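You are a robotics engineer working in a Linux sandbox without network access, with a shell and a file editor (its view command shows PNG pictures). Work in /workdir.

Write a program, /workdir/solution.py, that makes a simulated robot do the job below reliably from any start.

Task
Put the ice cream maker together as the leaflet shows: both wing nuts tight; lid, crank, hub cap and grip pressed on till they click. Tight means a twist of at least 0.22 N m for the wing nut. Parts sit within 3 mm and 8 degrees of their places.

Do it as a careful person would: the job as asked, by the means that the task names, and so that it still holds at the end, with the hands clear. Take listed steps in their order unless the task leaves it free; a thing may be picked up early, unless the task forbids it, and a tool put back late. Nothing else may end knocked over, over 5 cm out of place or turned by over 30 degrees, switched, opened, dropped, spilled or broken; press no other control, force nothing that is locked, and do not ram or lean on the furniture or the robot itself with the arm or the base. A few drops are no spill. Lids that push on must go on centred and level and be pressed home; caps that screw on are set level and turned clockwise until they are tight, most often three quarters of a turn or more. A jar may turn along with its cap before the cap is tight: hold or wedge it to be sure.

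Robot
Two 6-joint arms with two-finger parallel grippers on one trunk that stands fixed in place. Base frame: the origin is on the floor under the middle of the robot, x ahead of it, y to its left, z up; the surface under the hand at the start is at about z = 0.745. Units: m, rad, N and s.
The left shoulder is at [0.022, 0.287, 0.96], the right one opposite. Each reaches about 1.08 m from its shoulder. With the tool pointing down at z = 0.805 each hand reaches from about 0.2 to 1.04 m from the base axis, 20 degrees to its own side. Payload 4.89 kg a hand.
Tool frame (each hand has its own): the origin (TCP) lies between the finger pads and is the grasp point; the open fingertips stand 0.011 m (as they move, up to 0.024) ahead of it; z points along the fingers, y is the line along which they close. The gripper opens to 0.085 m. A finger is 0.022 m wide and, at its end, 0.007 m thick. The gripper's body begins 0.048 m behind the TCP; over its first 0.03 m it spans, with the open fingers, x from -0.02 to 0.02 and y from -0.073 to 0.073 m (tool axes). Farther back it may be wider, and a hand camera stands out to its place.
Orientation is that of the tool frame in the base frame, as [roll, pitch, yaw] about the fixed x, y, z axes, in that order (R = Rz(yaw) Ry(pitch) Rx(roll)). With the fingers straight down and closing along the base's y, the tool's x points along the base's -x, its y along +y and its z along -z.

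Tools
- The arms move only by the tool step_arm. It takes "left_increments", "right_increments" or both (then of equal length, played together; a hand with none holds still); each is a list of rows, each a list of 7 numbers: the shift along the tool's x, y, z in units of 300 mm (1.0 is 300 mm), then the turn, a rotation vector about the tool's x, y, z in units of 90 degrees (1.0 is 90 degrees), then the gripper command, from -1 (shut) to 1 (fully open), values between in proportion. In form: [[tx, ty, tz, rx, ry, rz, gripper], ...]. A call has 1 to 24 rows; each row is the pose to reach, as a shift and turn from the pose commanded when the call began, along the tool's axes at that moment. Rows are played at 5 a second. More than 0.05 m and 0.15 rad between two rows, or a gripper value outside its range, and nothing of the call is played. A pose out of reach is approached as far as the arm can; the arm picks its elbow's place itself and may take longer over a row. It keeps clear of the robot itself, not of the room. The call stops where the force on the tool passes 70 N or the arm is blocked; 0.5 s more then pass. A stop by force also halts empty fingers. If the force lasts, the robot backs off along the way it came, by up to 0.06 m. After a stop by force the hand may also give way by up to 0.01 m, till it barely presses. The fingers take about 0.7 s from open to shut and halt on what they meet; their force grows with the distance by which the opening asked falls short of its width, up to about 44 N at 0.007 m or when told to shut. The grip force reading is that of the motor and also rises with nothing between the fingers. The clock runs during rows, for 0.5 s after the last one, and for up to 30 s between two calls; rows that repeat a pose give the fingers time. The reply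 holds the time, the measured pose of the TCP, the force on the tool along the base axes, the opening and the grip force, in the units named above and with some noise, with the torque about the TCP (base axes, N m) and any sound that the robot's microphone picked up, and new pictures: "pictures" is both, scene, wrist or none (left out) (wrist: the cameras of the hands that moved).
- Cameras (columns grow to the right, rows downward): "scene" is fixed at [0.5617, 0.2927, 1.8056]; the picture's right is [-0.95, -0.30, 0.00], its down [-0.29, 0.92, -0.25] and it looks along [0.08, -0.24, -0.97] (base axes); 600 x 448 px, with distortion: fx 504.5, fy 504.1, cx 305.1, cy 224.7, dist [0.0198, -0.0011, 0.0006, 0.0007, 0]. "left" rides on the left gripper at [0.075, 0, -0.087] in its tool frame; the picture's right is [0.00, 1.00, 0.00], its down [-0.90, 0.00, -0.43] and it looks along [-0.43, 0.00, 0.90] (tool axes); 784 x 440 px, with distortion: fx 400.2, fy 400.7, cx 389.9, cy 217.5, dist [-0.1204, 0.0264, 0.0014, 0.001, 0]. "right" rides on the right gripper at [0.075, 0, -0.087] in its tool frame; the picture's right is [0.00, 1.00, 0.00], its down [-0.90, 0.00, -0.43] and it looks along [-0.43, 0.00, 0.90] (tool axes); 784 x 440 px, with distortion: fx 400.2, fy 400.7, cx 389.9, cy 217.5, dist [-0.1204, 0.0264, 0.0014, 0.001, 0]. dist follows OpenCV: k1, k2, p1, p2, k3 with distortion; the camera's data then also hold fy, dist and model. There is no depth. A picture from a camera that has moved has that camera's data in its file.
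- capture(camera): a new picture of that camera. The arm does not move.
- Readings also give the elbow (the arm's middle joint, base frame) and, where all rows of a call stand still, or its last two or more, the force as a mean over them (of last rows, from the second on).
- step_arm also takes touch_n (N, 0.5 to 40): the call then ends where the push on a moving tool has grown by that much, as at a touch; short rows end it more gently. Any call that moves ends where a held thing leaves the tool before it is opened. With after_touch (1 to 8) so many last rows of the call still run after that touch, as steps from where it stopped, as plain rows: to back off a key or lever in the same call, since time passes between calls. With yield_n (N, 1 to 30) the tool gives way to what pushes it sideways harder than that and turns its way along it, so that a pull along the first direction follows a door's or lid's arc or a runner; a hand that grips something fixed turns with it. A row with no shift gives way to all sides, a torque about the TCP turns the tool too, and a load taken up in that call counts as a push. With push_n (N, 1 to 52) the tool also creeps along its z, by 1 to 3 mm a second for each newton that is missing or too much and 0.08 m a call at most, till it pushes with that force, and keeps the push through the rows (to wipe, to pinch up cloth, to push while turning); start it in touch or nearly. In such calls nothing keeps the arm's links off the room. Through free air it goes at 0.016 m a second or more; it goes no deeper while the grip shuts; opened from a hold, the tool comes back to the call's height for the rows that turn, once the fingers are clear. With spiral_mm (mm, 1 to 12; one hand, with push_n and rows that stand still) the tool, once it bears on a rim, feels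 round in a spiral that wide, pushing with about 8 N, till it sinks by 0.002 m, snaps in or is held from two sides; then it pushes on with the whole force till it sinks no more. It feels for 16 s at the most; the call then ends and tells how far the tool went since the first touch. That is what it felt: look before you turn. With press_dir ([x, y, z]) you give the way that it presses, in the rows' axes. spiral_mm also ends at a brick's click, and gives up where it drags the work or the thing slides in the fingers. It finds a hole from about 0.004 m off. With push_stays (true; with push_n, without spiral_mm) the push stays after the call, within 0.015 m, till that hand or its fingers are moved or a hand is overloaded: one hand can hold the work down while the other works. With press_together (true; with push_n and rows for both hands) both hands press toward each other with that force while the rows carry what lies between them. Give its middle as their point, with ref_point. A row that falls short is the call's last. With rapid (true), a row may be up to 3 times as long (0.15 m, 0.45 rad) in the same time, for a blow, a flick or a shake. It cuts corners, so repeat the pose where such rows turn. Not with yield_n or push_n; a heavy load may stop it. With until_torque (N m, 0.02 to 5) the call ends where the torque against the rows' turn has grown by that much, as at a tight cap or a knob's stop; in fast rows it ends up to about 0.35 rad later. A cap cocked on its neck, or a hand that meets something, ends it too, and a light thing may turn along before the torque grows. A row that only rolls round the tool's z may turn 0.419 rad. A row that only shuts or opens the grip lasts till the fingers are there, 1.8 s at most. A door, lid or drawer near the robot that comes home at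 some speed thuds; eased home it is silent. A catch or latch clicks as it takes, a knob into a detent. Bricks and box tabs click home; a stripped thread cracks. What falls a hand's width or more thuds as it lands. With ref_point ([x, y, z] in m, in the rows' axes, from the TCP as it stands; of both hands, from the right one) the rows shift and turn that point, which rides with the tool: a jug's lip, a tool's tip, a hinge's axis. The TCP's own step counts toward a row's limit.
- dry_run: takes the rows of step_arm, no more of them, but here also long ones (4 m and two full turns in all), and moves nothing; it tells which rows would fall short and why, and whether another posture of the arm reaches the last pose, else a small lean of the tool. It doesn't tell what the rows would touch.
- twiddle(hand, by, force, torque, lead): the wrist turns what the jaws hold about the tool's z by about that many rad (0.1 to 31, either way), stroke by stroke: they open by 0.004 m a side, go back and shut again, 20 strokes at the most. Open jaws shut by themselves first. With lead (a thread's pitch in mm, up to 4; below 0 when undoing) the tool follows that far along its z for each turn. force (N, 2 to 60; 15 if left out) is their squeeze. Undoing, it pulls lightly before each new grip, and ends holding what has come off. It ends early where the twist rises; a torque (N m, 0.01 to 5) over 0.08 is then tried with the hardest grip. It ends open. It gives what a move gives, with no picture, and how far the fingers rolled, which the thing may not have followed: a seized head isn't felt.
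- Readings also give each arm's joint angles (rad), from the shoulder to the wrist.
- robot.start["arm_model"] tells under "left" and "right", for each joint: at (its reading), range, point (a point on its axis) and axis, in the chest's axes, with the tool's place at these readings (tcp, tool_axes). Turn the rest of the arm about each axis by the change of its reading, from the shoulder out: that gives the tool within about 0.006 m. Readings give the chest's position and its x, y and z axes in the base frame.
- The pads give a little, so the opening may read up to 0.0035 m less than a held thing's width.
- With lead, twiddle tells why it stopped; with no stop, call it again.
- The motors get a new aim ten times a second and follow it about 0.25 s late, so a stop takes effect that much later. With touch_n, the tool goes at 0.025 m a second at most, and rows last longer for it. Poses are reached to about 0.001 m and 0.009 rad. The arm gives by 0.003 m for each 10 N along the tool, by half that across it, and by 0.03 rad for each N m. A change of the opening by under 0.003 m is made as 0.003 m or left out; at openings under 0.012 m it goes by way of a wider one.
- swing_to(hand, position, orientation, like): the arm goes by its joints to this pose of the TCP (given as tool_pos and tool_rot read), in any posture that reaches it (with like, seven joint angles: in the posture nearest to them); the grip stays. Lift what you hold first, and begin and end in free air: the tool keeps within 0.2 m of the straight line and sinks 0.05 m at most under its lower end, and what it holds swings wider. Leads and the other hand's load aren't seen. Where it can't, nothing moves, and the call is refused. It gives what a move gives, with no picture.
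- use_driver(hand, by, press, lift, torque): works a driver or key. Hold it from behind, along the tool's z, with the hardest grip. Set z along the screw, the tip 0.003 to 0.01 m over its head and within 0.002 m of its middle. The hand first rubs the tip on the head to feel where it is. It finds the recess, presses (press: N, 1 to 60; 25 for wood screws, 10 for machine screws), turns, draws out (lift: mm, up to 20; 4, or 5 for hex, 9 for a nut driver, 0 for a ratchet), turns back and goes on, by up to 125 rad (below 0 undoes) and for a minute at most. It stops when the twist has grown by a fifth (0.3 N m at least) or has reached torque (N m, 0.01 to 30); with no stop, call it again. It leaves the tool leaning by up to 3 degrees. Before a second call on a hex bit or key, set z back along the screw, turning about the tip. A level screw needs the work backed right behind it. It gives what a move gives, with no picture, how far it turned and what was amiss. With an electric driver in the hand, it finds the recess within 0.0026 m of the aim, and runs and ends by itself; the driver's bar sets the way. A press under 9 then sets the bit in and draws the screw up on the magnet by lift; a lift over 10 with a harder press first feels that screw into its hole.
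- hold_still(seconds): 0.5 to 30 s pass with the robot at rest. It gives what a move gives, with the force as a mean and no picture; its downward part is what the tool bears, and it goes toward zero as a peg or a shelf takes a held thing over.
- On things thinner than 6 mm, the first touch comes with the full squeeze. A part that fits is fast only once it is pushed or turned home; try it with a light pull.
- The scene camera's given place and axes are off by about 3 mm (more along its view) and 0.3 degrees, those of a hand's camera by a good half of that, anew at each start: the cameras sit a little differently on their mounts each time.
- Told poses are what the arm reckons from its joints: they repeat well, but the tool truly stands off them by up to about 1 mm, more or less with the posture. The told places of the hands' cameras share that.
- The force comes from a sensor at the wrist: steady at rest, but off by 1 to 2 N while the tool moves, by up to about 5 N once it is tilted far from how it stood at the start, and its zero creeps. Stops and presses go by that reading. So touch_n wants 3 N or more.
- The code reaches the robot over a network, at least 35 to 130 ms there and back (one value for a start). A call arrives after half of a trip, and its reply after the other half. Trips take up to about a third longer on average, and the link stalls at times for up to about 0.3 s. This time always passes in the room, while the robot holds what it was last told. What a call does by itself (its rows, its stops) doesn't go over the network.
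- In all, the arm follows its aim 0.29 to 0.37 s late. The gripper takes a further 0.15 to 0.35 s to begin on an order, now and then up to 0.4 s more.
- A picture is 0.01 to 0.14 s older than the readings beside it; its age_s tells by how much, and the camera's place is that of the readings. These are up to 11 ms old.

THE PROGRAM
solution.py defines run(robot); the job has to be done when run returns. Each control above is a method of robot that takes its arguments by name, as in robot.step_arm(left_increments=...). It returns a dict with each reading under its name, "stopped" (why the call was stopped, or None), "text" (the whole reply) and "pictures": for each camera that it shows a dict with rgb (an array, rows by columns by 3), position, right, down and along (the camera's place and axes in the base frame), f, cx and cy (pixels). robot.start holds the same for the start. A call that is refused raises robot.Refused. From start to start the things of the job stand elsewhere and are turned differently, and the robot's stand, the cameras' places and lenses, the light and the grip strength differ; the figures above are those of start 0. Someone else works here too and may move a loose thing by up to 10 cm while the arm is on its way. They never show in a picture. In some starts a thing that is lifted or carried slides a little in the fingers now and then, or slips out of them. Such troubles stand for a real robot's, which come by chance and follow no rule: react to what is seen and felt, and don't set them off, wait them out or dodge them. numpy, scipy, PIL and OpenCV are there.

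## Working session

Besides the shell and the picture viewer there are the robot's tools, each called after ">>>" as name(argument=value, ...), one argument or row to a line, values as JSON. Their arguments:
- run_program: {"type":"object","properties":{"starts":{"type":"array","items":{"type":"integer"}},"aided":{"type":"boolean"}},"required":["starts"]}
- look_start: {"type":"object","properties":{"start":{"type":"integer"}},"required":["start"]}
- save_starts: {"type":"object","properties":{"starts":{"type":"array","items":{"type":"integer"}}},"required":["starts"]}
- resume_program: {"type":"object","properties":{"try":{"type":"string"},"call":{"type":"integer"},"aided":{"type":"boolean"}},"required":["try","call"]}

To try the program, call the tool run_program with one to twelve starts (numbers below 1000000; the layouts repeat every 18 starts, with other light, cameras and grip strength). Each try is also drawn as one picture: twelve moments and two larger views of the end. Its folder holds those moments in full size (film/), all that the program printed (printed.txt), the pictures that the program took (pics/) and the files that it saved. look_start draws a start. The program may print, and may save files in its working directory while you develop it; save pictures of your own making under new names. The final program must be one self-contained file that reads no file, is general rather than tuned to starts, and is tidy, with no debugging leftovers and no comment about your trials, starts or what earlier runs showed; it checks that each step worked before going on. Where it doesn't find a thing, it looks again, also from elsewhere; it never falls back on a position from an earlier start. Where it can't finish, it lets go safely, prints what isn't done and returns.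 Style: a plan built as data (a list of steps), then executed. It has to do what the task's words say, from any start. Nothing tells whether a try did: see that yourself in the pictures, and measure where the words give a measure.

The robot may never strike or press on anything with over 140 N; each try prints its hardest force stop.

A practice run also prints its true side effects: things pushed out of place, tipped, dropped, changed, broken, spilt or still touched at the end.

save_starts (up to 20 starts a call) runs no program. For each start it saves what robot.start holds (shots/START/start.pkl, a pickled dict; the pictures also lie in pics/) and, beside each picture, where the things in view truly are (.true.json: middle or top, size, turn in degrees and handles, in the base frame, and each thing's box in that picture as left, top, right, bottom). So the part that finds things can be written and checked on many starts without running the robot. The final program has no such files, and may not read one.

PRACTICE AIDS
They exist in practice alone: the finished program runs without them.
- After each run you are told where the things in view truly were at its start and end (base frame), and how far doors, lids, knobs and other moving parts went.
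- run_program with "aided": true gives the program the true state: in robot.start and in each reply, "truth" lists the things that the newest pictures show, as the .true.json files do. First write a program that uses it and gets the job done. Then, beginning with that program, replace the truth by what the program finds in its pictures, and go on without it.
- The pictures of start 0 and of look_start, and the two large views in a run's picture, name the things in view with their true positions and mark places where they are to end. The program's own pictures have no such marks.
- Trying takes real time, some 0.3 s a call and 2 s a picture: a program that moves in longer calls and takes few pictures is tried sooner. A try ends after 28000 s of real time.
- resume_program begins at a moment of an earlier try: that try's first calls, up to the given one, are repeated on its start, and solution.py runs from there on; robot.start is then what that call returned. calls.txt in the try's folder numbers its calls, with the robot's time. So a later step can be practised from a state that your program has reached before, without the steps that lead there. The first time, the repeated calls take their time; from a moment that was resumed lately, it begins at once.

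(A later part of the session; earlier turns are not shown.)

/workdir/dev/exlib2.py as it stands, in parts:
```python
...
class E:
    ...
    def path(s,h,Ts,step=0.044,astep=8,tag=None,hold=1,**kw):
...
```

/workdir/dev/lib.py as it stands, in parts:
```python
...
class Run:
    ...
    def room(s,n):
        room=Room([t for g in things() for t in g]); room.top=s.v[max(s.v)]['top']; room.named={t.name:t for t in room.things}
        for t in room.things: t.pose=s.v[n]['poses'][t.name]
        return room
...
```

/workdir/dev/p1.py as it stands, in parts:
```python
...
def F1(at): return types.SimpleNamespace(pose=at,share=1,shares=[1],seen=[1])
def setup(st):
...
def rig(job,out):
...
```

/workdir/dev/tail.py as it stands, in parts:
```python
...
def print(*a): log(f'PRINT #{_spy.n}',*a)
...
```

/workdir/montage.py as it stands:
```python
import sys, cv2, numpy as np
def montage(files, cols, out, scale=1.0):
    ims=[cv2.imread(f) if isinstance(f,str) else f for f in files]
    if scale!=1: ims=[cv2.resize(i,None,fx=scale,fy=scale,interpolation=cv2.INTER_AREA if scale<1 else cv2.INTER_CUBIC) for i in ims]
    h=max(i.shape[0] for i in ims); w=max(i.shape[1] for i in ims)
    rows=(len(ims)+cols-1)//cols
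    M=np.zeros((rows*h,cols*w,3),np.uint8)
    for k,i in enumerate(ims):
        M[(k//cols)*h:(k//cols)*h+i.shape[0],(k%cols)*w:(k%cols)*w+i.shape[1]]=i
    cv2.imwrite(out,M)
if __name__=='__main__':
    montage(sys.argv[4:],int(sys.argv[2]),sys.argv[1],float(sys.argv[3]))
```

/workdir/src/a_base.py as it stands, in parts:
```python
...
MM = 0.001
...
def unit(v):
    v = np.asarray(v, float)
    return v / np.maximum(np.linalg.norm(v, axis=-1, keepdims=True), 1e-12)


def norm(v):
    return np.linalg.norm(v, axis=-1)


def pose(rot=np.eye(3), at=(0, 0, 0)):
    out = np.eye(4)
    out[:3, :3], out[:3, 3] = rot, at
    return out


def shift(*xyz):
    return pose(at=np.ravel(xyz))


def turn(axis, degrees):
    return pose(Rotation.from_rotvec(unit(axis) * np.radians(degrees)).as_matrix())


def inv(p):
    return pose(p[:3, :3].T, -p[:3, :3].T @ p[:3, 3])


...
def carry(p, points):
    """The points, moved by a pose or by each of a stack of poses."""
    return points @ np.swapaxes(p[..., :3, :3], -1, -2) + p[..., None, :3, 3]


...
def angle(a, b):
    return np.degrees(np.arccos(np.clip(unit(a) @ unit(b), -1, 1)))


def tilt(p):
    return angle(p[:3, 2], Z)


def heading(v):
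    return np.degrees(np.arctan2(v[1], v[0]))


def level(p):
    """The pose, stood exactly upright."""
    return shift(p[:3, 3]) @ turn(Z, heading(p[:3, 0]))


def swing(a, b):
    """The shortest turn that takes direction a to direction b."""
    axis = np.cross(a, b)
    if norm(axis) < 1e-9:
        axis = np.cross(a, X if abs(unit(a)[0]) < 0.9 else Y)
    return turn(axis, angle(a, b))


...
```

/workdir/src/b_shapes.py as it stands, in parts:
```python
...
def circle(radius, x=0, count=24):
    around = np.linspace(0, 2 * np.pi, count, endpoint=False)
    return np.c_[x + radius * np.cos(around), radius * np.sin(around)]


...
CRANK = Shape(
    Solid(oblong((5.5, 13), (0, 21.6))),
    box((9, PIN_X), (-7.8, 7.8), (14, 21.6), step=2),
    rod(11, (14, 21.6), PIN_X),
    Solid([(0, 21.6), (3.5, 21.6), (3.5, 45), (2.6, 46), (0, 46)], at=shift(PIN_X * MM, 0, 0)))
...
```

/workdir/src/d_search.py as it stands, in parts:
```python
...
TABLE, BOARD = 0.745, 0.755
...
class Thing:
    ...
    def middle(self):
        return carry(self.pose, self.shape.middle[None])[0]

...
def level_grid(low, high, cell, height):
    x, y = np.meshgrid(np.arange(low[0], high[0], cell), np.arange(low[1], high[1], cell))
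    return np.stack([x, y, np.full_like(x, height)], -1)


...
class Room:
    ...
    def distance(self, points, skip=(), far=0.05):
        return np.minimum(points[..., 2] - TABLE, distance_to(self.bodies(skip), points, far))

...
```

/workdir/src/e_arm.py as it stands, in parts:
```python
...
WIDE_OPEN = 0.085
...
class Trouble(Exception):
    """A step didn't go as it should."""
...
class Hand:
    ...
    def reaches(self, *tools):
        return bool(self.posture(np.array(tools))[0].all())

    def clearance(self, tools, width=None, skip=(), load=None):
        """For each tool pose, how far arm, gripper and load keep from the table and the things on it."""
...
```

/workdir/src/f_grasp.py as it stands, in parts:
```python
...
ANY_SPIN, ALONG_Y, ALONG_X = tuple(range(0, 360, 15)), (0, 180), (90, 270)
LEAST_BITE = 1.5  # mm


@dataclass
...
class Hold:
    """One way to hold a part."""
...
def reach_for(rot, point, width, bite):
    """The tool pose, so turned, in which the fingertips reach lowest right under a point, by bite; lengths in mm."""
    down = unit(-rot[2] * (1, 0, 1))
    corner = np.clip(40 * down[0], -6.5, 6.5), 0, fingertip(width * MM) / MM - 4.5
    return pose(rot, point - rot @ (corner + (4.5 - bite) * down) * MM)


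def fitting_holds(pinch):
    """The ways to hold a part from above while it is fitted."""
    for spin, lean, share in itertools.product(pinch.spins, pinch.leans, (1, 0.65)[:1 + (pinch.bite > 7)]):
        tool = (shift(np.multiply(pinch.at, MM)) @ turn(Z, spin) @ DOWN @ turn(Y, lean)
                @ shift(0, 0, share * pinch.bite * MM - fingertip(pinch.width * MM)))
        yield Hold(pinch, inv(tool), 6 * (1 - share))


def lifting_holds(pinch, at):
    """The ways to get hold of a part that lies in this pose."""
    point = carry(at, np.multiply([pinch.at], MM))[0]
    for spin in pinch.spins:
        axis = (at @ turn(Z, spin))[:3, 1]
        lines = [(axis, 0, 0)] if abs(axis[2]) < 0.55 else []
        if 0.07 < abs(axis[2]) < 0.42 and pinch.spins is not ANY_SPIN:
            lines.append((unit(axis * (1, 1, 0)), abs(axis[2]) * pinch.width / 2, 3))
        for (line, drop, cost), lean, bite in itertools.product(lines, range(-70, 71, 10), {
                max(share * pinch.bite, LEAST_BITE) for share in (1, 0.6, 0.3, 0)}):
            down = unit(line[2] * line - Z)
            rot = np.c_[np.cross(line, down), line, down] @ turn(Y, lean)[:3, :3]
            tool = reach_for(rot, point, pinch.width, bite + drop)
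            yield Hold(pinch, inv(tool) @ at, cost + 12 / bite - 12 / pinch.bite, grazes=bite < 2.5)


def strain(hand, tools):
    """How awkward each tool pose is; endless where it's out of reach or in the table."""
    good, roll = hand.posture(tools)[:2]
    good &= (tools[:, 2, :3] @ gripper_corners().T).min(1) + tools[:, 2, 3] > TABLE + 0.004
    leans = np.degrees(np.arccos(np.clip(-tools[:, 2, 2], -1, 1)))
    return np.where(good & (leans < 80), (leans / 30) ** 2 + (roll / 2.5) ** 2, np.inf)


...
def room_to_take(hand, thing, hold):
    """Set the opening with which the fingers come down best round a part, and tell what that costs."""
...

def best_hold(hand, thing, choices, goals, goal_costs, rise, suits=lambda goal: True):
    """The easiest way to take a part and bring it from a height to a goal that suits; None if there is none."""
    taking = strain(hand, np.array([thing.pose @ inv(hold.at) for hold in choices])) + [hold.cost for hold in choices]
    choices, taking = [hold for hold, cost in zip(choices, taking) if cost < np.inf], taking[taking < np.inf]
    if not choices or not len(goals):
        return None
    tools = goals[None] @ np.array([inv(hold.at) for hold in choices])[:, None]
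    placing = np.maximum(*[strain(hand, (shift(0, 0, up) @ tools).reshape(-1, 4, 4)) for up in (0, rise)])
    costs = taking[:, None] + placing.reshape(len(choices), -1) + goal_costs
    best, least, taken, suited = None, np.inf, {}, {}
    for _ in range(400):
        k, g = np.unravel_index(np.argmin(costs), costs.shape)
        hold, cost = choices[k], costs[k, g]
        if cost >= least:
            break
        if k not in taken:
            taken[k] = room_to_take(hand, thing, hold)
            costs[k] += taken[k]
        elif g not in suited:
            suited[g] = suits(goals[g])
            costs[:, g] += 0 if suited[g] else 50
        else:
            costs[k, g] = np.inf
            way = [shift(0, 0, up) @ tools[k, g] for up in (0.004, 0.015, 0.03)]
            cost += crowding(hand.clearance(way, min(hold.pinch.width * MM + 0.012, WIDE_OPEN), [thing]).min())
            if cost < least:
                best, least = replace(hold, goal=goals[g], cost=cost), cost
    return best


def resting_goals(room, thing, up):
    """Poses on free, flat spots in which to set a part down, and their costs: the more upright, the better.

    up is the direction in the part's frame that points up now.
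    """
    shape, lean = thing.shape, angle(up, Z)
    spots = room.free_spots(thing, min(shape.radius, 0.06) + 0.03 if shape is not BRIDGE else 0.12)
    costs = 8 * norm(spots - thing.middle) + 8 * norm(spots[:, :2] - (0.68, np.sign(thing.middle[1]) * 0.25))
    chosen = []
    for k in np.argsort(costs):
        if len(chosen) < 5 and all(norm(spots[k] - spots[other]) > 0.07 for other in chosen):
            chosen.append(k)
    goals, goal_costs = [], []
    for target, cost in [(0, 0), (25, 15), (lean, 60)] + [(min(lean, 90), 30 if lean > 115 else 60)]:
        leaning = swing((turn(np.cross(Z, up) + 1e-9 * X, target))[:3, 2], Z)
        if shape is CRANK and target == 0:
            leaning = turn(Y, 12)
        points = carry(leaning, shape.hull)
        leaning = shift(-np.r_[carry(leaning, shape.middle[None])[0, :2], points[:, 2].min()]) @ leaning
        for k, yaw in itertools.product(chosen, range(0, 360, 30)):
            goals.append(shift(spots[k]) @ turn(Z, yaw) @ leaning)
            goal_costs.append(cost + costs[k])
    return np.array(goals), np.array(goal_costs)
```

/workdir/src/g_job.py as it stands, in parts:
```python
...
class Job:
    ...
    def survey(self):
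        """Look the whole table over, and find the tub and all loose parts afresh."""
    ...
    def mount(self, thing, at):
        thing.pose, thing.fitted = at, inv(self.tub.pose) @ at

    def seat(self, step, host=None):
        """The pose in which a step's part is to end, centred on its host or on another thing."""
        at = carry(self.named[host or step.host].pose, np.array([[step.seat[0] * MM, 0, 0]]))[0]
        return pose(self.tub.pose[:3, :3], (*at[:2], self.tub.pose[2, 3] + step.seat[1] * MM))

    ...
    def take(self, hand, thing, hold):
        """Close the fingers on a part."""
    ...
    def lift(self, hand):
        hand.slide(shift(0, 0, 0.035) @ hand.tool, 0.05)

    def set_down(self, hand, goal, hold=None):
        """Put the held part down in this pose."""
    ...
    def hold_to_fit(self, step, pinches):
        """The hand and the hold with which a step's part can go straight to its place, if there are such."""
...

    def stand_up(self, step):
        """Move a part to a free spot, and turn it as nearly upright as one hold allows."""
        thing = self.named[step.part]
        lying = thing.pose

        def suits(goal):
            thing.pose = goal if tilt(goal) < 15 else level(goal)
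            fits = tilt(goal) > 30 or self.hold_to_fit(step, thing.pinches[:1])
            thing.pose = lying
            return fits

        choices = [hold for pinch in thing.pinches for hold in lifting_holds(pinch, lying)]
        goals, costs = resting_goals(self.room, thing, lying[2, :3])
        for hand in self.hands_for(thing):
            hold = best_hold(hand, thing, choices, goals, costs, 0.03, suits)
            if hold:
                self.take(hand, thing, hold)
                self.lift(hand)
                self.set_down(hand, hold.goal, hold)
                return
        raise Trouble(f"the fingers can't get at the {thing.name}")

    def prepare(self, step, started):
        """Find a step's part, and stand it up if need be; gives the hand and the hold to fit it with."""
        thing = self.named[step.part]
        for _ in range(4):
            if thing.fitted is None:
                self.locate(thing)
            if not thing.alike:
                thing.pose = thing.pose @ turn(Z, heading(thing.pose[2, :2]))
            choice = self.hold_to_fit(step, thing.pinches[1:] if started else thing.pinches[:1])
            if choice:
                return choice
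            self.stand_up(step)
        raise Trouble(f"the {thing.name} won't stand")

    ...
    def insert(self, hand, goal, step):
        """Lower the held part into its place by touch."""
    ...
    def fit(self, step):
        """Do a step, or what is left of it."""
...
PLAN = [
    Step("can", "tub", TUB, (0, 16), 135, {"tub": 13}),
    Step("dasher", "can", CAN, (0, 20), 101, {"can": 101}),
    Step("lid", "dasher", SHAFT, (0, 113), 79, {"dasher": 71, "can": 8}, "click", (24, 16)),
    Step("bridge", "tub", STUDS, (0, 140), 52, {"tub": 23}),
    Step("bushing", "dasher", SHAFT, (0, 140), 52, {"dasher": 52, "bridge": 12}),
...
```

```bash
cd /workdir; cat dev/p1.py dev/par.sh; grep -n "def free_spots" -A28 src/d_search.py
```

```text
"""run every step offline from the poses seen earlier, with a stand-in robot"""
from fake import *
NM={'ice cream maker leaflet':'leaflet','ice cream maker tub':'tub','second ice cream maker parts board':'right board','first ice cream maker parts board':'left board','freezer bridge':'bridge','dasher':'dasher','cream can lid':'lid','cream can':'can','freezer crank':'crank','shaft bushing':'bushing','hub cap':'hub cap','crank grip':'grip','wing nut':'first wing nut','wing nut 2':'second wing nut'}
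import types
def F1(at): return types.SimpleNamespace(pose=at,share=1,shares=[1],seen=[1])
def setup(st):
    job=Job(Fake(st)); cache=f'/workdir/data/setup{st}.pkl'
    if not os.path.exists(cache):
        d=dataset(st+18); vs=survey_views(d,False); balance(vs[:6]); balance(vs[6:]); job.room.find_table(vs)
        P=pickle.load(open(f'/workdir/data/poses{st+18}.pkl','rb')); P.update(pickle.load(open(f'/workdir/data/close{st}.pkl','rb')))
        for k,v in P.items(): job.named[NM[k]].pose=v
        for k in ('right board','left board'): job.named[k].pose=true_pose(d['truth'][[a for a,b in NM.items() if b==k][0]])
        t=job.tub; t.pose=label_side(t.pose,vs,job.room.bodies())
        pickle.dump((job.room.top,{k:t.pose for k,t in job.named.items()}),open(cache,'wb'))
    job.room.top,P=pickle.load(open(cache,'rb'))
    for k,v in P.items(): job.named[k].pose=v
    return job
def rig(job,out):
    job.locate=lambda thing:None
    job.gauge=lambda *a,**k:None
    job.fit_tub=lambda v,*a:F1(job.tub.pose); job.sight=lambda *a:None; job.feel_top=lambda *a:None
    job.examine=lambda step,v:F1(job.seat(step))
    def take(hand,thing,hold):
        out.append(f"{hand.side[0]}{thing.name.split()[-1][:3]}({tilt(thing.pose):.0f}>{tilt(hold.goal):.0f} L{180-tilt(thing.pose@inv(hold.at)):.0f}>{180-tilt(hold.goal@inv(hold.at)):.0f} o{hold.opening*1000-hold.pinch.width:.0f} c{hold.cost:.0f})" if hold.cost>6.5 or tilt(thing.pose)>25 and thing.shape is not GRIP else '.')
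        job.robot_width(hold.pinch.width*MM); Job.take(job,hand,thing,hold)
    job.take=take
    r=job.hands[0].robot
    def rw(w): r.least=w
    job.robot_width=rw
    def regrip(hand,at):
        r.least=0.043; Job.regrip(job,hand,at); r.strokes+=1
    job.regrip=regrip
    def stroke(hand,**k):
        Job.stroke(job,hand,**k); job.tighten(hand); return r.strokes%3==2 and not setattr(r,'strokes',0)
    job.stroke=stroke
    def set_down(hand,goal,hold=None):
        hand.travel(shift(0,0,0.025)@goal@inv(hand.held_at)); hand.slide(goal@inv(hand.held_at)); hand.let_go()
    job.set_down=set_down
if __name__=='__main__':
  import lib
  lib.refine=lambda shape,at,*a,**k: F1(at)
  for st in map(int,sys.argv[1:]):
    job=setup(st); out=[]; t0=time.time(); rig(job,out)
    for step in PLAN:
        thing=job.named[step.part]
        try: job.fit(step)
        except Trouble as e:
            out.append(f'!!{step.part}: {e}'); job.recover(step); job.mount(thing,job.seat(step))
    print(st%18,f"{time.time()-t0:.0f}s t={job.latest['time_s']:.0f}",' '.join(out))
#!/bin/bash
export OMP_NUM_THREADS=1 OPENBLAS_NUM_THREADS=1
(python $1 18 19 20 21 22 23 24 25 26 > /tmp/o1 2>&1 &  python $1 27 28 29 30 31 32 33 34 35 > /tmp/o2 2>&1; wait); cat /tmp/o1 /tmp/o2
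276:    def free_spots(self, thing, radius):
277-        """Points on the table or a board with flat, empty room all round."""
278-        disc = np.c_[np.vstack([circle(radius * k, count=16) for k in (1, 0.66, 0.33)]), np.full(48, 0.012)]
279-        rim, out = np.float32(self.top[:, :2]), []
280-        for floor in (TABLE, BOARD):
281-            grid = level_grid((0.5, -0.5), (0.9, 0.55), 0.025, floor).reshape(-1, 3)
282-            flat = np.abs(self.distance(grid[:, None] + disc, [thing]) - 0.012).max(1) < 1.5 * MM
283-            out += [point for point in grid[flat] if cv2.pointPolygonTest(rim, tuple(point[:2]), True) > radius + 0.04]
284-        return np.reshape(out, (-1, 3))
285-
286-    def survey(self, groups, views):
287-        """Find the things of each group; of those that look alike, the plainest is taken first."""
288-        for group in groups:
289-            missing = [thing for thing in group if thing.pose is None and thing.fitted is None]
290-            while missing:
291-                results = [self.search(thing, views) for thing in missing]
292-                best = np.argmax([score for score, _ in results])
293-                thing, fit = missing.pop(best), results[best][1]
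294-                if fit:
295-                    thing.pose = fit.pose
296-
297-
298-def label_side(at, views, bodies):
299-    """The tub's pose, turned so that its pale label is on its -y side."""
300-    around = np.radians([-15, -8, 0, 8, 15])
301-    normals = np.c_[np.sin(around), -np.cos(around), 0 * around]
302-    points = np.array([(71.5 + 0.08 * z) * normals + z * Z for z in (45, 55, 65)]) * MM
303-    blues = [], []
304-    for (k, half), view in itertools.product(enumerate(HALF_TURNS), views):
```

```bash
cd /workdir; dev/build.sh dev/tail.py >/dev/null; cat dev/build.sh; head -30 dev/fake.py; head -20 dev/lib.py; dev/par.sh dev/p1.py > /tmp/p1.txt; cat /tmp/p1.txt
```

```text
#!/bin/bash
cd /workdir; cat src/[a-z]_*.py "$@" > solution.py; python -c "import ast;ast.parse(open('solution.py').read())" && wc -l solution.py
"""a stand-in robot that only follows the rows, to try the planning offline"""
from lib import *
class Fake:
    class Refused(Exception): pass
    def __init__(s,st):
        s.start=pickle.load(open(f'/workdir/shots/{st}/start.pkl','rb'))
        s.start['truth']=[t for f in glob.glob(f'/workdir/shots/{st}/pics/*.true.json') for t in json.load(open(f))['things']]
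        s.r={k:v for k,v in s.start.items() if k not in('pictures','truth')}; s.calls=0; s.least=0; s.strokes=0; s.r['stopped']=None; s.r['heard']='snap'
    def T(s,h): return pose(Rotation.from_euler('xyz',s.r[h+'_tool_rot']).as_matrix(),s.r[h+'_tool_pos'])
    def step_arm(s,**k):
        for h in('left','right'):
            rows=k.get(h+'_increments')
            if rows:
                assert len(rows)<=24; T=s.T(h); prev=np.eye(4)
                for r in rows:
                    D=pose(Rotation.from_rotvec(np.array(r[3:6])*np.pi/2).as_matrix(),np.array(r[:3])*0.3)
                    d,a=gap(prev,D); assert d<0.05 and a<(24 if not np.any(r[:5]) else 8.59),(d,a); prev=D
                T=T@D; s.r[h+'_tool_pos']=T[:3,3]; s.r[h+'_tool_rot']=Rotation.from_matrix(T[:3,:3]).as_euler('xyz')
                s.r[h+'_gripper_width']=max(s.least,(rows[-1][6]+1)*0.0425)
                s.r['time_s']=round(s.r['time_s']+0.2*len(rows)+0.6,1); s.calls+=1
        return dict(s.r)
    def capture(s,camera):
        p=dict(s.start['pictures'][camera])
        if camera!='scene':
            e=s.T(camera)@CAMERA; p.update(position=e[:3,3],right=e[:3,0],down=e[:3,1],along=e[:3,2])
        return {'pictures':{camera:p}}
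"""load the program's modules into one namespace, plus tools for looking at fits"""
import sys,pickle,glob,json,time,os
sys.path.insert(0,'/workdir')
for _f in sorted(glob.glob('/workdir/src/[a-z]_*.py')): exec(compile(open(_f).read(),_f,'exec'))
from montage import montage
np.set_printoptions(precision=4,suppress=True,linewidth=170)
def eye_of(p):
    U,_,V=np.linalg.svd(np.array([p['right'],p['down'],p['along']]).T); return pose(U@V,p['position'])
def view_of(p,w=0.085,hand=True):
    e=eye_of(p); T=e@inv(CAMERA)
    return View(p,e,[(s,T@a) for s,a in gripper(w)] if hand else [])
def overlay(view,items,size=500,bodies=(),pad=1.25,centre=None,rad=None):
    s,a=items[0]; c=carry(a,s.middle[None]) if centre is None else np.array([centre]); px=view.project(c)[0]
    r=(s.radius if rad is None else rad)*pad*view.focal[0]/max(0.03,((c[0]-view.eye[:3,3])@view.eye[:3,2])); k=size/2/r
    M=np.array([[k,0,size/2-k*px[0]],[0,k,size/2-k*px[1]]])
    im=cv2.warpAffine(np.uint8(view.rgb[:,:,::-1]),M,(size,size),flags=cv2.INTER_CUBIC)
    for (s,a),col in zip(items,[(0,255,0),(255,0,255),(255,255,0)]*5):
        C=Contour(s,a,view,bodies,most=400)
        for p in C.pixels:
            q=M@np.r_[p,1]; cv2.circle(im,(int(q[0]*16),int(q[1]*16)),14,col,-1,cv2.LINE_AA,4)
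0 10s t=574 . . . . . . . rcra(92>12 L50>43 o24 c10) . . . .
1 7s t=545 . . . . . . . . . . .
2 11s t=639 . . . . . . . . rcra(90>12 L50>41 o24 c14) . rcap(89>0 L61>29 o16 c12) . . .
3 7s t=571 . . . . . . . rcra(90>12 L50>42 o24 c9) . . rgri(87>0 L42>47 o24 c8) .
4 8s t=605 . . . . . . rnut(90>0 L40>50 o24 c21) . . . rgri(87>0 L20>67 o24 c9) .
5 7s t=563 . . . . . . . . . . .
6 7s t=515 . . . . . rnut(129>90 L10>29 o24 c35) rnut(90>90 L20>20 o24 c63) rnut(90>90 L20>20 o24 c63) rnut(90>90 L20>20 o24 c63) !!first wing nut: the first wing nut won't stand . . . rgri(112>0 L60>52 o24 c9) .
7 13s t=644 . . . . rbus(179>179 L0>0 o24 c62) lbus(179>90 L40>49 o24 c35) lbus(90>0 L40>50 o24 c5) . . rnut(37>0 L22>15 o24 c2) . rcra(90>12 L50>42 o24 c6) . . . .
8 14s t=621 . . . . . . . rcra(95>12 L51>46 o24 c7) . lcap(179>90 L60>29 o24 c37) lcap(90>90 L0>0 o24 c60) lcap(90>90 L0>0 o24 c60) lcap(90>90 L0>0 o24 c60) !!hub cap: the hub cap won't stand . .
9 14s t=538 . ldas(99>99 L30>30 o24 c67) ldas(99>0 L20>79 o24 c9) . . !!bridge: the fingers can't get at the bridge . rnut(0>0 L20>20 o24 c56) . !!first wing nut: the left arm finds no clear way . lcra(93>12 L50>44 o24 c14) . . . rgri(86>0 L33>56 o24 c8) .
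10 7s t=541 . . . . . . . . . rgri(88>0 L40>48 o24 c7) .
11 12s t=652 . . . rbri(13>0 L30>31 o24 c20) . . . rnut(0>0 L40>40 o24 c12) . lcra(90>12 L50>42 o24 c13) . . . .
12 7s t=549 . . . . . . . . . . .
13 7s t=469 . . . . . rnut(43>0 L12>41 o24 c4) . !!second wing nut: the fingers can't get at the second wing nut . . . .
14 8s t=586 . . . . . . rnut(128>25 L40>63 o24 c24) . rcra(90>12 L50>41 o24 c10) . . . .
15 8s t=508 . . . . . . !!first wing nut: the right arm finds no clear way . rcra(91>12 L50>42 o24 c7) . . rgri(84>0 L33>54 o24 c7) .
16 9s t=664 . . . . lbus(61>0 L13>60 o24 c8) . . . rnut(39>0 L20>19 o24 c3) . rcra(92>12 L50>43 o24 c13) . . . .
17 7s t=565 . . . . . . . . . . . .
```

```bash
cd /workdir; cat > dev/p4.py <<'E'
from p1 import *
import lib
lib.refine=lambda shape,at,*a,**k: F1(at)
L=int(sys.argv[1]); name=sys.argv[2]
job=setup(18+L); out=[]; rig(job,out)
for step in PLAN:
    if step.part==name: break
    job.mount(job.named[step.part],job.seat(step))
thing=job.named[name]
def report():
    print('pose',thing.pose[:3,3],'tilt',tilt(thing.pose),'up',thing.pose[2,:3])
    choices=[hold for pinch in thing.pinches for hold in lifting_holds(pinch,thing.pose)]
    goals,costs=resting_goals(job.room,thing,thing.pose[2,:3])
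    for hand in job.hands:
        tk=strain(hand,np.array([thing.pose@inv(h.at) for h in choices]))
        rm=np.array([room_to_take(hand,thing,h) if t<np.inf else np.inf for h,t in zip(choices,tk)])
        print(hand.side,len(choices),'reach',(tk<np.inf).sum(),'room',(rm<np.inf).sum(),'goals',len(goals))
        ok=[k for k in range(len(choices)) if rm[k]<np.inf]
        for k in ok[:int(sys.argv[3])]:
            h=choices[k]; tools=goals@inv(h.at); pl=strain(hand,tools)
            g=np.argmin(pl+costs)
            way=[shift(0,0,up)@tools[g] for up in (0.004,0.015,0.03)]
            print('  w',h.pinch.width,'lean %.0f'%(180-tilt(thing.pose@inv(h.at))),'cost %.1f take %.1f room %.1f'%(h.cost,tk[k],rm[k]),'goal tilt %.0f'%tilt(goals[g]),'pl %.1f'%(pl[g]+costs[g]),'clr %.1f'%(hand.clearance(way,min(h.pinch.width*MM+0.012,WIDE_OPEN),[thing]).min()/MM))
report()
if len(sys.argv)>4:
    job.stand_up(step); print(out); report()
E
python dev/p4.py 6 "first wing nut" 14 1
```

```text
pose [ 0.7928 -0.1308  0.7579] tilt 128.9053087974613 up [ 0.0015 -0.7782 -0.628 ]
left 90 reach 38 room 8 goals 240
  w 43 lean 0 cost 5.6 take 0.8 room 0.0 goal tilt 90 pl 33.7 clr -52.3
  w 43 lean 0 cost 1.6 take 0.8 room 0.0 goal tilt 90 pl 33.7 clr -52.6
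  w 43 lean 10 cost 5.6 take 0.9 room 0.0 goal tilt 90 pl 32.9 clr -34.0
  w 43 lean 10 cost 1.6 take 0.9 room 0.0 goal tilt 90 pl 32.9 clr -33.9
  w 43 lean 10 cost 5.6 take 0.2 room 0.0 goal tilt 90 pl 33.2 clr -3.0
  w 43 lean 10 cost 1.6 take 0.2 room 0.0 goal tilt 90 pl 33.2 clr -3.2
  w 43 lean 0 cost 5.6 take 0.1 room 0.0 goal tilt 90 pl 33.9 clr -0.5
  w 43 lean 0 cost 1.6 take 0.1 room 0.0 goal tilt 90 pl 33.9 clr -0.9
right 90 reach 70 room 30 goals 240
  w 43 lean 40 cost 5.6 take 2.3 room 0.0 goal tilt 129 pl 63.8 clr -24.7
  w 43 lean 40 cost 1.6 take 2.3 room 0.0 goal tilt 129 pl 63.8 clr -25.4
  w 43 lean 30 cost 5.6 take 1.5 room 0.0 goal tilt 129 pl 63.0 clr -8.4
  w 43 lean 30 cost 1.6 take 1.5 room 0.0 goal tilt 129 pl 63.0 clr -9.8
  w 43 lean 20 cost 5.6 take 0.9 room 0.0 goal tilt 129 pl 62.5 clr -8.3
  w 43 lean 20 cost 1.6 take 0.9 room 0.0 goal tilt 129 pl 62.5 clr -7.9
  w 43 lean 10 cost 5.6 take 0.5 room 0.0 goal tilt 90 pl 34.7 clr -26.6
  w 43 lean 10 cost 1.6 take 0.5 room 0.0 goal tilt 90 pl 34.7 clr -27.8
  w 43 lean 0 cost 5.6 take 0.4 room 0.0 goal tilt 90 pl 33.7 clr -22.5
  w 43 lean 0 cost 1.6 take 0.4 room 0.0 goal tilt 90 pl 33.7 clr -23.6
  w 43 lean 10 cost 5.6 take 0.5 room 0.0 goal tilt 90 pl 32.9 clr -10.7
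  w 43 lean 10 cost 1.6 take 0.5 room 0.0 goal tilt 90 pl 32.9 clr -11.8
  w 43 lean 20 cost 5.6 take 0.8 room 0.9 goal tilt 90 pl 32.4 clr -8.7
  w 43 lean 20 cost 1.6 take 0.8 room 0.8 goal tilt 90 pl 32.4 clr -8.4
['rnut(129>90 L10>29 o24 c35)']
pose [ 0.7836 -0.0799  0.754 ] tilt 89.99999999999997 up [ 0.0019 -1.      0.    ]
left 90 reach 21 room 0 goals 240
right 90 reach 63 room 15 goals 240
  w 43 lean 30 cost 5.6 take 2.0 room 0.0 goal tilt 90 pl 62.7 clr -8.4
  w 43 lean 30 cost 1.6 take 2.0 room 0.0 goal tilt 90 pl 62.7 clr -8.4
  w 43 lean 30 cost 0.0 take 2.0 room 0.0 goal tilt 90 pl 62.7 clr -8.6
  w 43 lean 20 cost 5.6 take 1.4 room 0.0 goal tilt 90 pl 62.1 clr -8.1
  w 43 lean 20 cost 1.6 take 1.4 room 0.0 goal tilt 90 pl 62.1 clr -9.0
  w 43 lean 20 cost 0.0 take 1.4 room 0.0 goal tilt 90 pl 62.1 clr -8.6
  w 43 lean 10 cost 5.6 take 1.0 room 2.8 goal tilt 90 pl 61.8 clr -9.8
  w 43 lean 10 cost 1.6 take 1.0 room 2.9 goal tilt 90 pl 61.8 clr -8.6
  w 43 lean 10 cost 0.0 take 1.0 room 2.7 goal tilt 90 pl 61.8 clr -8.4
  w 43 lean 20 cost 5.6 take 0.5 room 0.0 goal tilt 90 pl 62.1 clr 3.3
  w 43 lean 20 cost 1.6 take 0.5 room 0.0 goal tilt 90 pl 62.1 clr 3.5
  w 43 lean 20 cost 0.0 take 0.5 room 0.0 goal tilt 90 pl 62.1 clr 3.6
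  w 43 lean 30 cost 5.6 take 1.1 room 0.0 goal tilt 90 pl 62.7 clr -6.1
  w 43 lean 30 cost 1.6 take 1.1 room 0.0 goal tilt 90 pl 62.7 clr -6.1
```

```bash
cd /workdir; python - <<'E'
import re
s=open('src/g_job.py').read()
a=s.index("    def stand_up(self, step):"); b=s.index("    def prepare(self")
s=s[:a]+'''    def hold_to_stand(self, step, last=False):
        """The hand and the hold with which a step's part is best set on a free spot, from which it can go on."""
        thing = self.named[step.part]
        lying = thing.pose

        def suits(goal):
            thing.pose = goal if not 15 < tilt(goal) < 30 else level(goal)
            fits = self.hold_to_fit(step, thing.pinches[:1]) if tilt(goal) < 30 else self.hold_to_stand(step, True)
            thing.pose = lying
            return fits

        choices = [hold for pinch in thing.pinches for hold in lifting_holds(pinch, lying)]
        goals, costs = resting_goals(self.room, thing, lying[2, :3])
        if last:
            better = np.array([tilt(goal) < tilt(lying) - 25 for goal in goals], bool)
            goals, costs = goals[better], costs[better]
        ways = [(hand, best_hold(hand, thing, choices, goals, costs, 0.03, None if last else suits)) for hand in self.hands]
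        return min((way for way in ways if way[1]), key=lambda way: way[1].cost, default=None)

    def stand_up(self, step):
        """Move a part to a free spot, and turn it as nearly upright as one hold allows."""
        thing = self.named[step.part]
        hand, hold = self.hold_to_stand(step) or (None, None)
        if not hold:
            raise Trouble(f"the fingers can't get at the {thing.name}")
        self.take(hand, thing, hold)
        self.lift(hand)
        self.set_down(hand, hold.goal, hold)

'''+s[b:]
open('src/g_job.py','w').write(s)
s=open('src/f_grasp.py').read()
s=s.replace("suits=lambda goal: True):","suits=None):").replace("        elif g not in suited:","        elif suits and g not in suited:")
open('src/f_grasp.py','w').write(s)
E
time python dev/p1.py 24 26 25; python dev/p4.py 13 "second wing nut" 10; python dev/p4.py 9 "bridge" 10
```

```text
6 13s t=598 . . . . . rnut(129>90 L10>29 o24 c36) rnut(90>25 L10>55 o24 c22) . . . . rgri(112>0 L60>52 o24 c9) .
8 170s t=665 . . . . . . . lcra(95>12 L51>46 o24 c6) . lcap(179>90 L60>29 o24 c37) lcap(90>25 L0>65 o24 c24) . . .
7 42s t=644 . . . . rbus(179>179 L0>0 o24 c62) lbus(179>90 L40>49 o24 c35) lbus(90>0 L40>50 o24 c5) . . rnut(37>0 L22>15 o24 c2) . rcra(90>12 L50>42 o24 c6) . . . .
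pose [ 0.569  -0.2189  0.7537] tilt 89.71819067696191 up [ 0.3248 -0.9458  0.0049]
left 180 reach 57 room 0 goals 240
right 180 reach 136 room 0 goals 240
pose [ 0.923  -0.0249  0.751 ] tilt 18.75782504779573 up [ 0.0081 -0.3215  0.9469]
left 1200 reach 96 room 48 goals 0
real	3m45.352s
user	4m16.630s
sys	0m4.905s
Traceback (most recent call last):
  File "/workdir/dev/p4.py", line 24, in <module>
    report()
    ~~~~~~^^
  File "/workdir/dev/p4.py", line 20, in report
    h=choices[k]; tools=goals@inv(h.at); pl=strain(hand,tools)
                        ~~~~~^~~~~~~~~~
ValueError: matmul: Input operand 1 has a mismatch in its core dimension 0, with gufunc signature (n?,k),(k,m?)->(n?,m?) (size 4 is different from 0)
```

```bash
cd /workdir; grep -n "^NUT\|^CAP\|^BUSHING\|^RAIL_BOARD\|^PEG_BOARD\|^BRIDGE\|^GRIP\|^CRANK" -A4 src/b_shapes.py | head -70; ls shots/31/pics; python - <<'E'
import sys; sys.path.insert(0,'dev')
from p1 import *
job=setup(31)
for k,t in job.named.items(): print(k,t.pose[:3,3],round(tilt(t.pose)),round(heading(t.pose[:3,0])))
print(job.named['second wing nut'].pose)
E
```

```text
192:BRIDGE = Shape(Solid(oblong((-108, 108), (-17, 17)), circle(9.5), circle(4.8, -STUD_X, 16), circle(4.8, STUD_X, 16),
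193-                     depth=(0, 12), step=3))
194:BUSHING = Shape(Solid([(5.4, 0), (7.8, 0), (9, 1.5), (9, 12), (15, 12), (15, 21), (5.4, 21)]))
195:NUT = Shape(
196-    Solid([(4.5, 0), (9, 0), (8.5, 10.7), (4.5, 10.7)]),
197-    *[Solid([(6, 1), (14.5, 3.5), (21.5, 12.5), (20, 18.5), (16, 19.8), (12, 18.5), (6, 10.7)], depth=(-2, 2),
198-            at=half @ UPRIGHT) for half in HALF_TURNS])
199:CRANK = Shape(
200-    Solid(oblong((5.5, 13), (0, 21.6))),
201-    box((9, PIN_X), (-7.8, 7.8), (14, 21.6), step=2),
202-    rod(11, (14, 21.6), PIN_X),
203-    Solid([(0, 21.6), (3.5, 21.6), (3.5, 45), (2.6, 46), (0, 46)], at=shift(PIN_X * MM, 0, 0)))
204:CAP = Shape(Solid([(6.2, 0), (10.6, 0), (11, 1), (11, 10), (10, 12.7), (7.5, 16), (4, 17.6), (0, 18), (0, 10), (5.3, 10)]))
205:GRIP = Shape(Solid([(5, 0), (9, 0), (12.5, 28.5), (13.2, 40.5), (11.4, 46.2), (5.5, 50), (0, 50), (0, 26), (5, 26)]))
206-STUDS, FORE_STUD, HIND_STUD = Shape(*EARS, *BOLTS), Shape(BOLTS[0]), Shape(BOLTS[1])
207-SHAFT = Shape(Solid([(0, 100), (5, 100), (5, 170.8), (3.8, 172), (0, 172)]))
208-PIN = Shape(*CRANK.solids[2:])
209-PLATE = box((-135, 135), (-140, 140), (0, 10), step=8)
210:PEG_BOARD = Shape(PLATE, rod(4.2, (10, 23), 60, -60))
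211:RAIL_BOARD = Shape(
212-    PLATE, rod(4.2, (10, 28), -85, -80), rod(3.5, (10, 24), 70, -80),
213-    *[box((x - 4, x + 4), (75, 125), (10, 18), step=3) for x in (-50, 50)])
214-LEAFLET = Shape(Solid([(-95, 0), (100, 0), (97, 265)], depth=(-210, 210), at=SIDEWAYS, step=10))
215-
000_left.json
000_left.png
000_left.true.json
000_right.json
000_right.png
000_right.true.json
000_scene.json
000_scene.png
000_scene.true.json
leaflet [1.055  0.0927 0.7495] 0 -79
tub [ 0.7113 -0.0111  0.7444] 0 175
right board [ 0.72  -0.29   0.745] 0 -90
left board [0.691  0.278  0.7445] 0 -84
bridge [ 0.8863 -0.3013  0.7449] 0 -90
crank [ 0.6406 -0.2042  0.7559] 4 -90
dasher [0.7639 0.1626 0.7548] 0 1
lid [0.58   0.3384 0.7541] 0 6
can [0.7131 0.3825 0.7547] 0 -42
bushing [0.846  0.2305 0.7449] 0 -164
hub cap [ 0.7743 -0.3997  0.7557] 0 2
grip [ 0.7095 -0.3133  0.7667] 87 -135
first wing nut [ 0.6507 -0.1508  0.7523] 43 -113
second wing nut [ 0.569  -0.2189  0.7537] 90 52
[[ 0.584   0.1965 -0.7876  0.569 ]
 [ 0.744   0.2587  0.6161 -0.2189]
 [ 0.3248 -0.9458  0.0049  0.7537]
 [ 0.      0.      0.      1.    ]]
```

```bash
cd /workdir; cat > /tmp/q.py <<'E'
import sys; sys.path.insert(0,'/workdir/dev')
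from p1 import *
job=setup(27)
for k,t in job.named.items(): print(k,t.pose[:3,3],round(tilt(t.pose)),round(heading(t.pose[:3,0])))
for step in PLAN[:3]: job.mount(job.named[step.part],job.seat(step))
thing=job.named['bridge']; step=PLAN[3]
choices=[hold for pinch in thing.pinches for hold in fitting_holds(pinch)]
for hand in job.hands:
    tools=np.array([thing.pose@inv(h.at) for h in choices])
    tk=strain(hand,tools)
    print(hand.side,(tk<np.inf).sum())
    for h,t,tool in zip(choices,tk,tools):
        if t<np.inf:
            way = [tool @ shift(0, 0, -back) for back in (0.003, 0.015, 0.03, 0.05)]
            print(h.pinch.at,'%.1f'%t,hand.reaches(*way),hand.reaches(shift(0,0,0.04)@tool),'%.1f'%(hand.clearance([tool],0.034,[thing])[0]/MM),'%.1f'%(hand.clearance(way,0.044).min()/MM))
E
python /tmp/q.py | head -50
```

```text
leaflet [1.1178 0.0625 0.7461] 0 -82
tub [0.7392 0.1318 0.7448] 0 169
right board [ 0.77  -0.14   0.745] 0 -90
left board [0.769  0.409  0.7445] 0 -87
bridge [ 0.923  -0.0249  0.751 ] 19 -89
crank [ 0.6158 -0.0313  0.7612] 93 -31
dasher [0.9561 0.3462 0.7775] 99 -91
lid [0.6505 0.4948 0.7544] 0 21
can [0.7932 0.4661 0.7546] 0 15
bushing [0.7522 0.3429 0.7545] 0 6
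hub cap [ 0.7446 -0.2203  0.7553] 0 -3
grip [ 0.8784 -0.307   0.7564] 86 92
first wing nut [ 0.7213 -0.0091  0.7547] 0 3
second wing nut [ 0.7525 -0.1295  0.7554] 0 -93
left 0
right 0
```

View /workdir/shots/27/pics/000_scene.png

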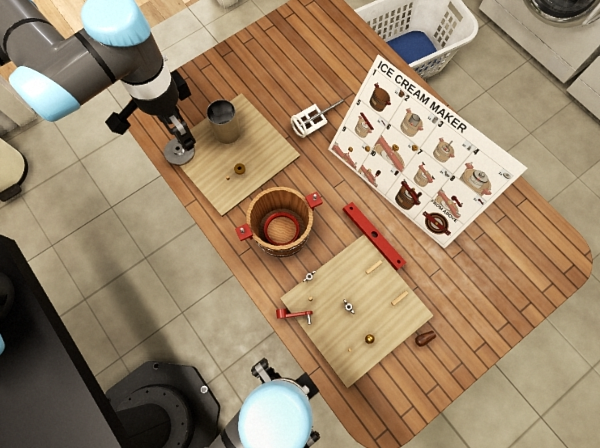

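```bash
cd /workdir; python - <<'E'
s=open('src/f_grasp.py').read()
a=s.index("def resting_goals")
s=s[:a]+'''def resting_goals(room, thing, up, count=6):
    """Poses on free, flat spots in which to set a part down, and their costs: the more upright, the better.

    up is the direction in the part's frame that points up now.
    """
    shape, lean = thing.shape, angle(up, Z)
    spots = room.free_spots(thing, min(shape.radius, 0.035) + 0.03)
    costs = 8 * norm(spots - thing.middle) + 8 * norm(spots[:, :2] - (0.68, np.sign(thing.middle[1]) * 0.25))
    chosen = []
    for k in np.argsort(costs):
        if len(chosen) < count and all(norm(spots[k] - spots[other]) > 0.07 for other in chosen):
            chosen.append(k)
    goals, goal_costs = [], []
    for target, cost in [(0, 0), (25, 15), (90, 30)][:2 + (lean > 115)] + [(lean, 60)]:
        leaning = swing((turn(np.cross(Z, up) + 1e-9 * X, target))[:3, 2], Z)
        if shape is CRANK and target == 0:
            leaning = turn(Y, 12)
        points = carry(leaning, shape.hull)
        leaning = shift(-np.r_[carry(leaning, shape.middle[None])[0, :2], points[:, 2].min()]) @ leaning
        for k, yaw in itertools.product(chosen, range(0, 360, 30)):
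            goal = shift(spots[k]) @ turn(Z, yaw) @ leaning
            if room.is_flat(carry(goal, shape.hull) * (1, 1, 0) + spots[k] * Z, thing):
                goals.append(goal)
                goal_costs.append(cost + costs[k])
    return np.array(goals), np.array(goal_costs)
'''
s=s.replace('''        for (line, drop, cost), lean, bite in itertools.product(lines, range(-70, 71, 10), {
                max(share * pinch.bite, LEAST_BITE) for share in (1, 0.6, 0.3, 0)}):
            down = unit(line[2] * line - Z)
            rot = np.c_[np.cross(line, down), line, down] @ turn(Y, lean)[:3, :3]
            tool = reach_for(rot, point, pinch.width, bite + drop)
            yield Hold(pinch, inv(tool) @ at, cost + 12 / bite - 12 / pinch.bite, grazes=bite < 2.5)
''','''        bites = {max(share * pinch.bite, LEAST_BITE) for share in (1, 0.6, 0.3, 0)}
        for (line, drop, cost), (lean, aside), bite in itertools.product(lines, APPROACHES, bites):
            down = unit(line[2] * line - Z)
            rot = np.c_[np.cross(line, down), line, down] @ turn(Y, lean)[:3, :3]
            tool = reach_for(rot, point, pinch.width, bite + drop) @ shift(aside * MM, 0, 0)
            yield Hold(pinch, inv(tool) @ at, cost + abs(aside) + 12 / bite - 12 / pinch.bite, grazes=bite < 2.5)
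''')
s=s.replace("LEAST_BITE = 1.5  # mm\n","LEAST_BITE = 1.5  # mm\nAPPROACHES = [(lean, 0) for lean in range(-70, 71, 10)] + [(0, 7), (0, -7)]  # degrees of lean, mm off the middle\n")
open('src/f_grasp.py','w').write(s)
s=open('src/d_search.py').read()
a=s.index("    def free_spots"); b=s.index("    def survey(self, groups")
s=s[:a]+'''    def is_flat(self, points, thing):
        """Whether sets of points all lie on one bare surface, but for this thing."""
        return np.abs(self.distance(points + 0.012 * Z, [thing]) - 0.012).max(-1) < 1.5 * MM

    def free_spots(self, thing, radius):
        """Points on the table or a board with flat, empty room all round."""
        disc = np.c_[np.vstack([circle(radius * k, count=16) for k in (1, 0.66, 0.33)]), np.zeros(48)]
        grid = np.vstack([level_grid((0.5, -0.5), (0.9, 0.55), 0.025, floor).reshape(-1, 3) for floor in (TABLE, BOARD)])
        rim, least = np.float32(self.top[:, :2]), thing.shape.radius + 0.07
        return np.reshape([point for point in grid[self.is_flat(grid[:, None] + disc, thing)]
                           if cv2.pointPolygonTest(rim, tuple(point[:2]), True) > least], (-1, 3))

'''+s[b:]
open('src/d_search.py','w').write(s)
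s=open('src/g_job.py').read()
s=s.replace("goals, costs = resting_goals(self.room, thing, lying[2, :3])","goals, costs = resting_goals(self.room, thing, lying[2, :3], 2 if last else 6)")
open('src/g_job.py','w').write(s)
E
python dev/p1.py 27 31 33
```

```text
9 13s t=661 . ldas(99>99 L30>30 o24 c66) ldas(99>0 L33>70 o24 c8) . . lbri(19>0 L20>27 o24 c24) . . lnut(0>0 L10>10 o24 c8) . . rcra(93>12 L50>44 o24 c7) . . . rgri(86>0 L33>56 o24 c8) .
13 11s t=469 . . . . . rnut(43>0 L12>41 o24 c4) . !!second wing nut: the fingers can't get at the second wing nut . . . .
15 8s t=507 . . . . . . !!first wing nut: the right arm finds no clear way . rcra(91>12 L50>42 o24 c7) . . rgri(84>0 L33>54 o24 c7) .
```

```bash
cd /workdir; cat > /tmp/q.py <<'E'
import sys; sys.path.insert(0,'/workdir/dev')
from p1 import *
import lib
job=setup(31)
for step in PLAN[:6]: job.mount(job.named[step.part],job.seat(step))
thing=job.named['second wing nut']; hand=job.hands[1]
res=[]
for h in [hold for pinch in thing.pinches for hold in lifting_holds(pinch,thing.pose)]:
    tool=thing.pose@inv(h.at)
    if strain(hand,tool[None])[0]<np.inf:
        way = [tool @ shift(0, 0, -back) for back in (0.003, 0.015, 0.03, 0.05)]
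        a=hand.clearance([tool],h.pinch.width*MM,[thing])[0]/MM+h.grazes*0.8; b=hand.clearance(way,h.pinch.width*MM+0.006).min()/MM
        res.append((min(a,b),a,b,180-tilt(tool),h.cost,h.grazes))
for r in sorted(res,reverse=True)[:8]: print(np.round(r,1))
lib.refine=lambda shape,at,*a,**k: F1(at)
job=setup(33); out=[]; rig(job,out)
for step in PLAN[:5]: job.mount(job.named[step.part],job.seat(step))
for k,t in job.named.items(): print(k,t.pose[:3,3],round(tilt(t.pose)),round(heading(t.pose[:3,0])))
import traceback
try: job.fit(PLAN[5])
except Trouble: traceback.print_exc(limit=-4); print(out, job.hands[1].tool)
E
python /tmp/q.py 2>&1| grep -v "\^\^\|~~"
```

```text
Traceback (most recent call last):
  File "/workdir/src/g_job.py", line 322, in stand_up
    self.set_down(hand, hold.goal, hold)
  File "/workdir/dev/p1.py", line 37, in set_down
    hand.travel(shift(0,0,0.025)@goal@inv(hand.held_at)); hand.slide(goal@inv(hand.held_at)); hand.let_go()
  File "/workdir/src/e_arm.py", line 209, in travel
    stopped = self.play(self.route(goal))
  File "/workdir/src/e_arm.py", line 161, in route
    raise Trouble(f"the {self.side} arm finds no clear way")
lib.Trouble: the right arm finds no clear way
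[-0.5  1.1 -0.5  0.  15.6  1. ]
[-0.5  1.1 -0.5  0.  15.6  1. ]
[-0.6 -0.6  0.2 60.   8.6  1. ]
[-1.1 -1.1 -0.5 50.   8.6  1. ]
[-1.1 -1.1 -0.5 50.   8.6  1. ]
[-1.1 -1.1  0.8 21.3  5.6  1. ]
[-1.1 -1.1  0.8 21.3  5.6  1. ]
[-1.1 -1.1  0.8 21.3  5.6  1. ]
leaflet [0.9672 0.1912 0.7502] 0 -82
tub [0.6128 0.0855 0.7441] 0 -95
right board [ 0.62  -0.19   0.745] 0 -90
left board [0.619  0.426  0.7445] 0 -91
bridge [0.6128 0.0855 0.8841] 0 -95
crank [ 0.4324 -0.1646  0.7582] 91 46
dasher [0.6128 0.0855 0.7641] 0 -95
lid [0.6128 0.0855 0.8571] 0 -95
can [0.6128 0.0855 0.7601] 0 -95
bushing [0.6128 0.0855 0.8841] 0 -95
hub cap [ 0.5858 -0.3046  0.7557] 0 14
grip [ 0.7332 -0.3407  0.7557] 84 145
first wing nut [ 0.6247 -0.0718  0.7538] 0 -88
second wing nut [ 0.5659 -0.2086  0.7558] 0 44
['.'] [[-0.9393 -0.0293 -0.3419  0.6247]
 [-0.0275  0.9996 -0.01   -0.0718]
 [ 0.342   0.     -0.9397  0.8213]
 [ 0.      0.      0.      1.    ]]
```

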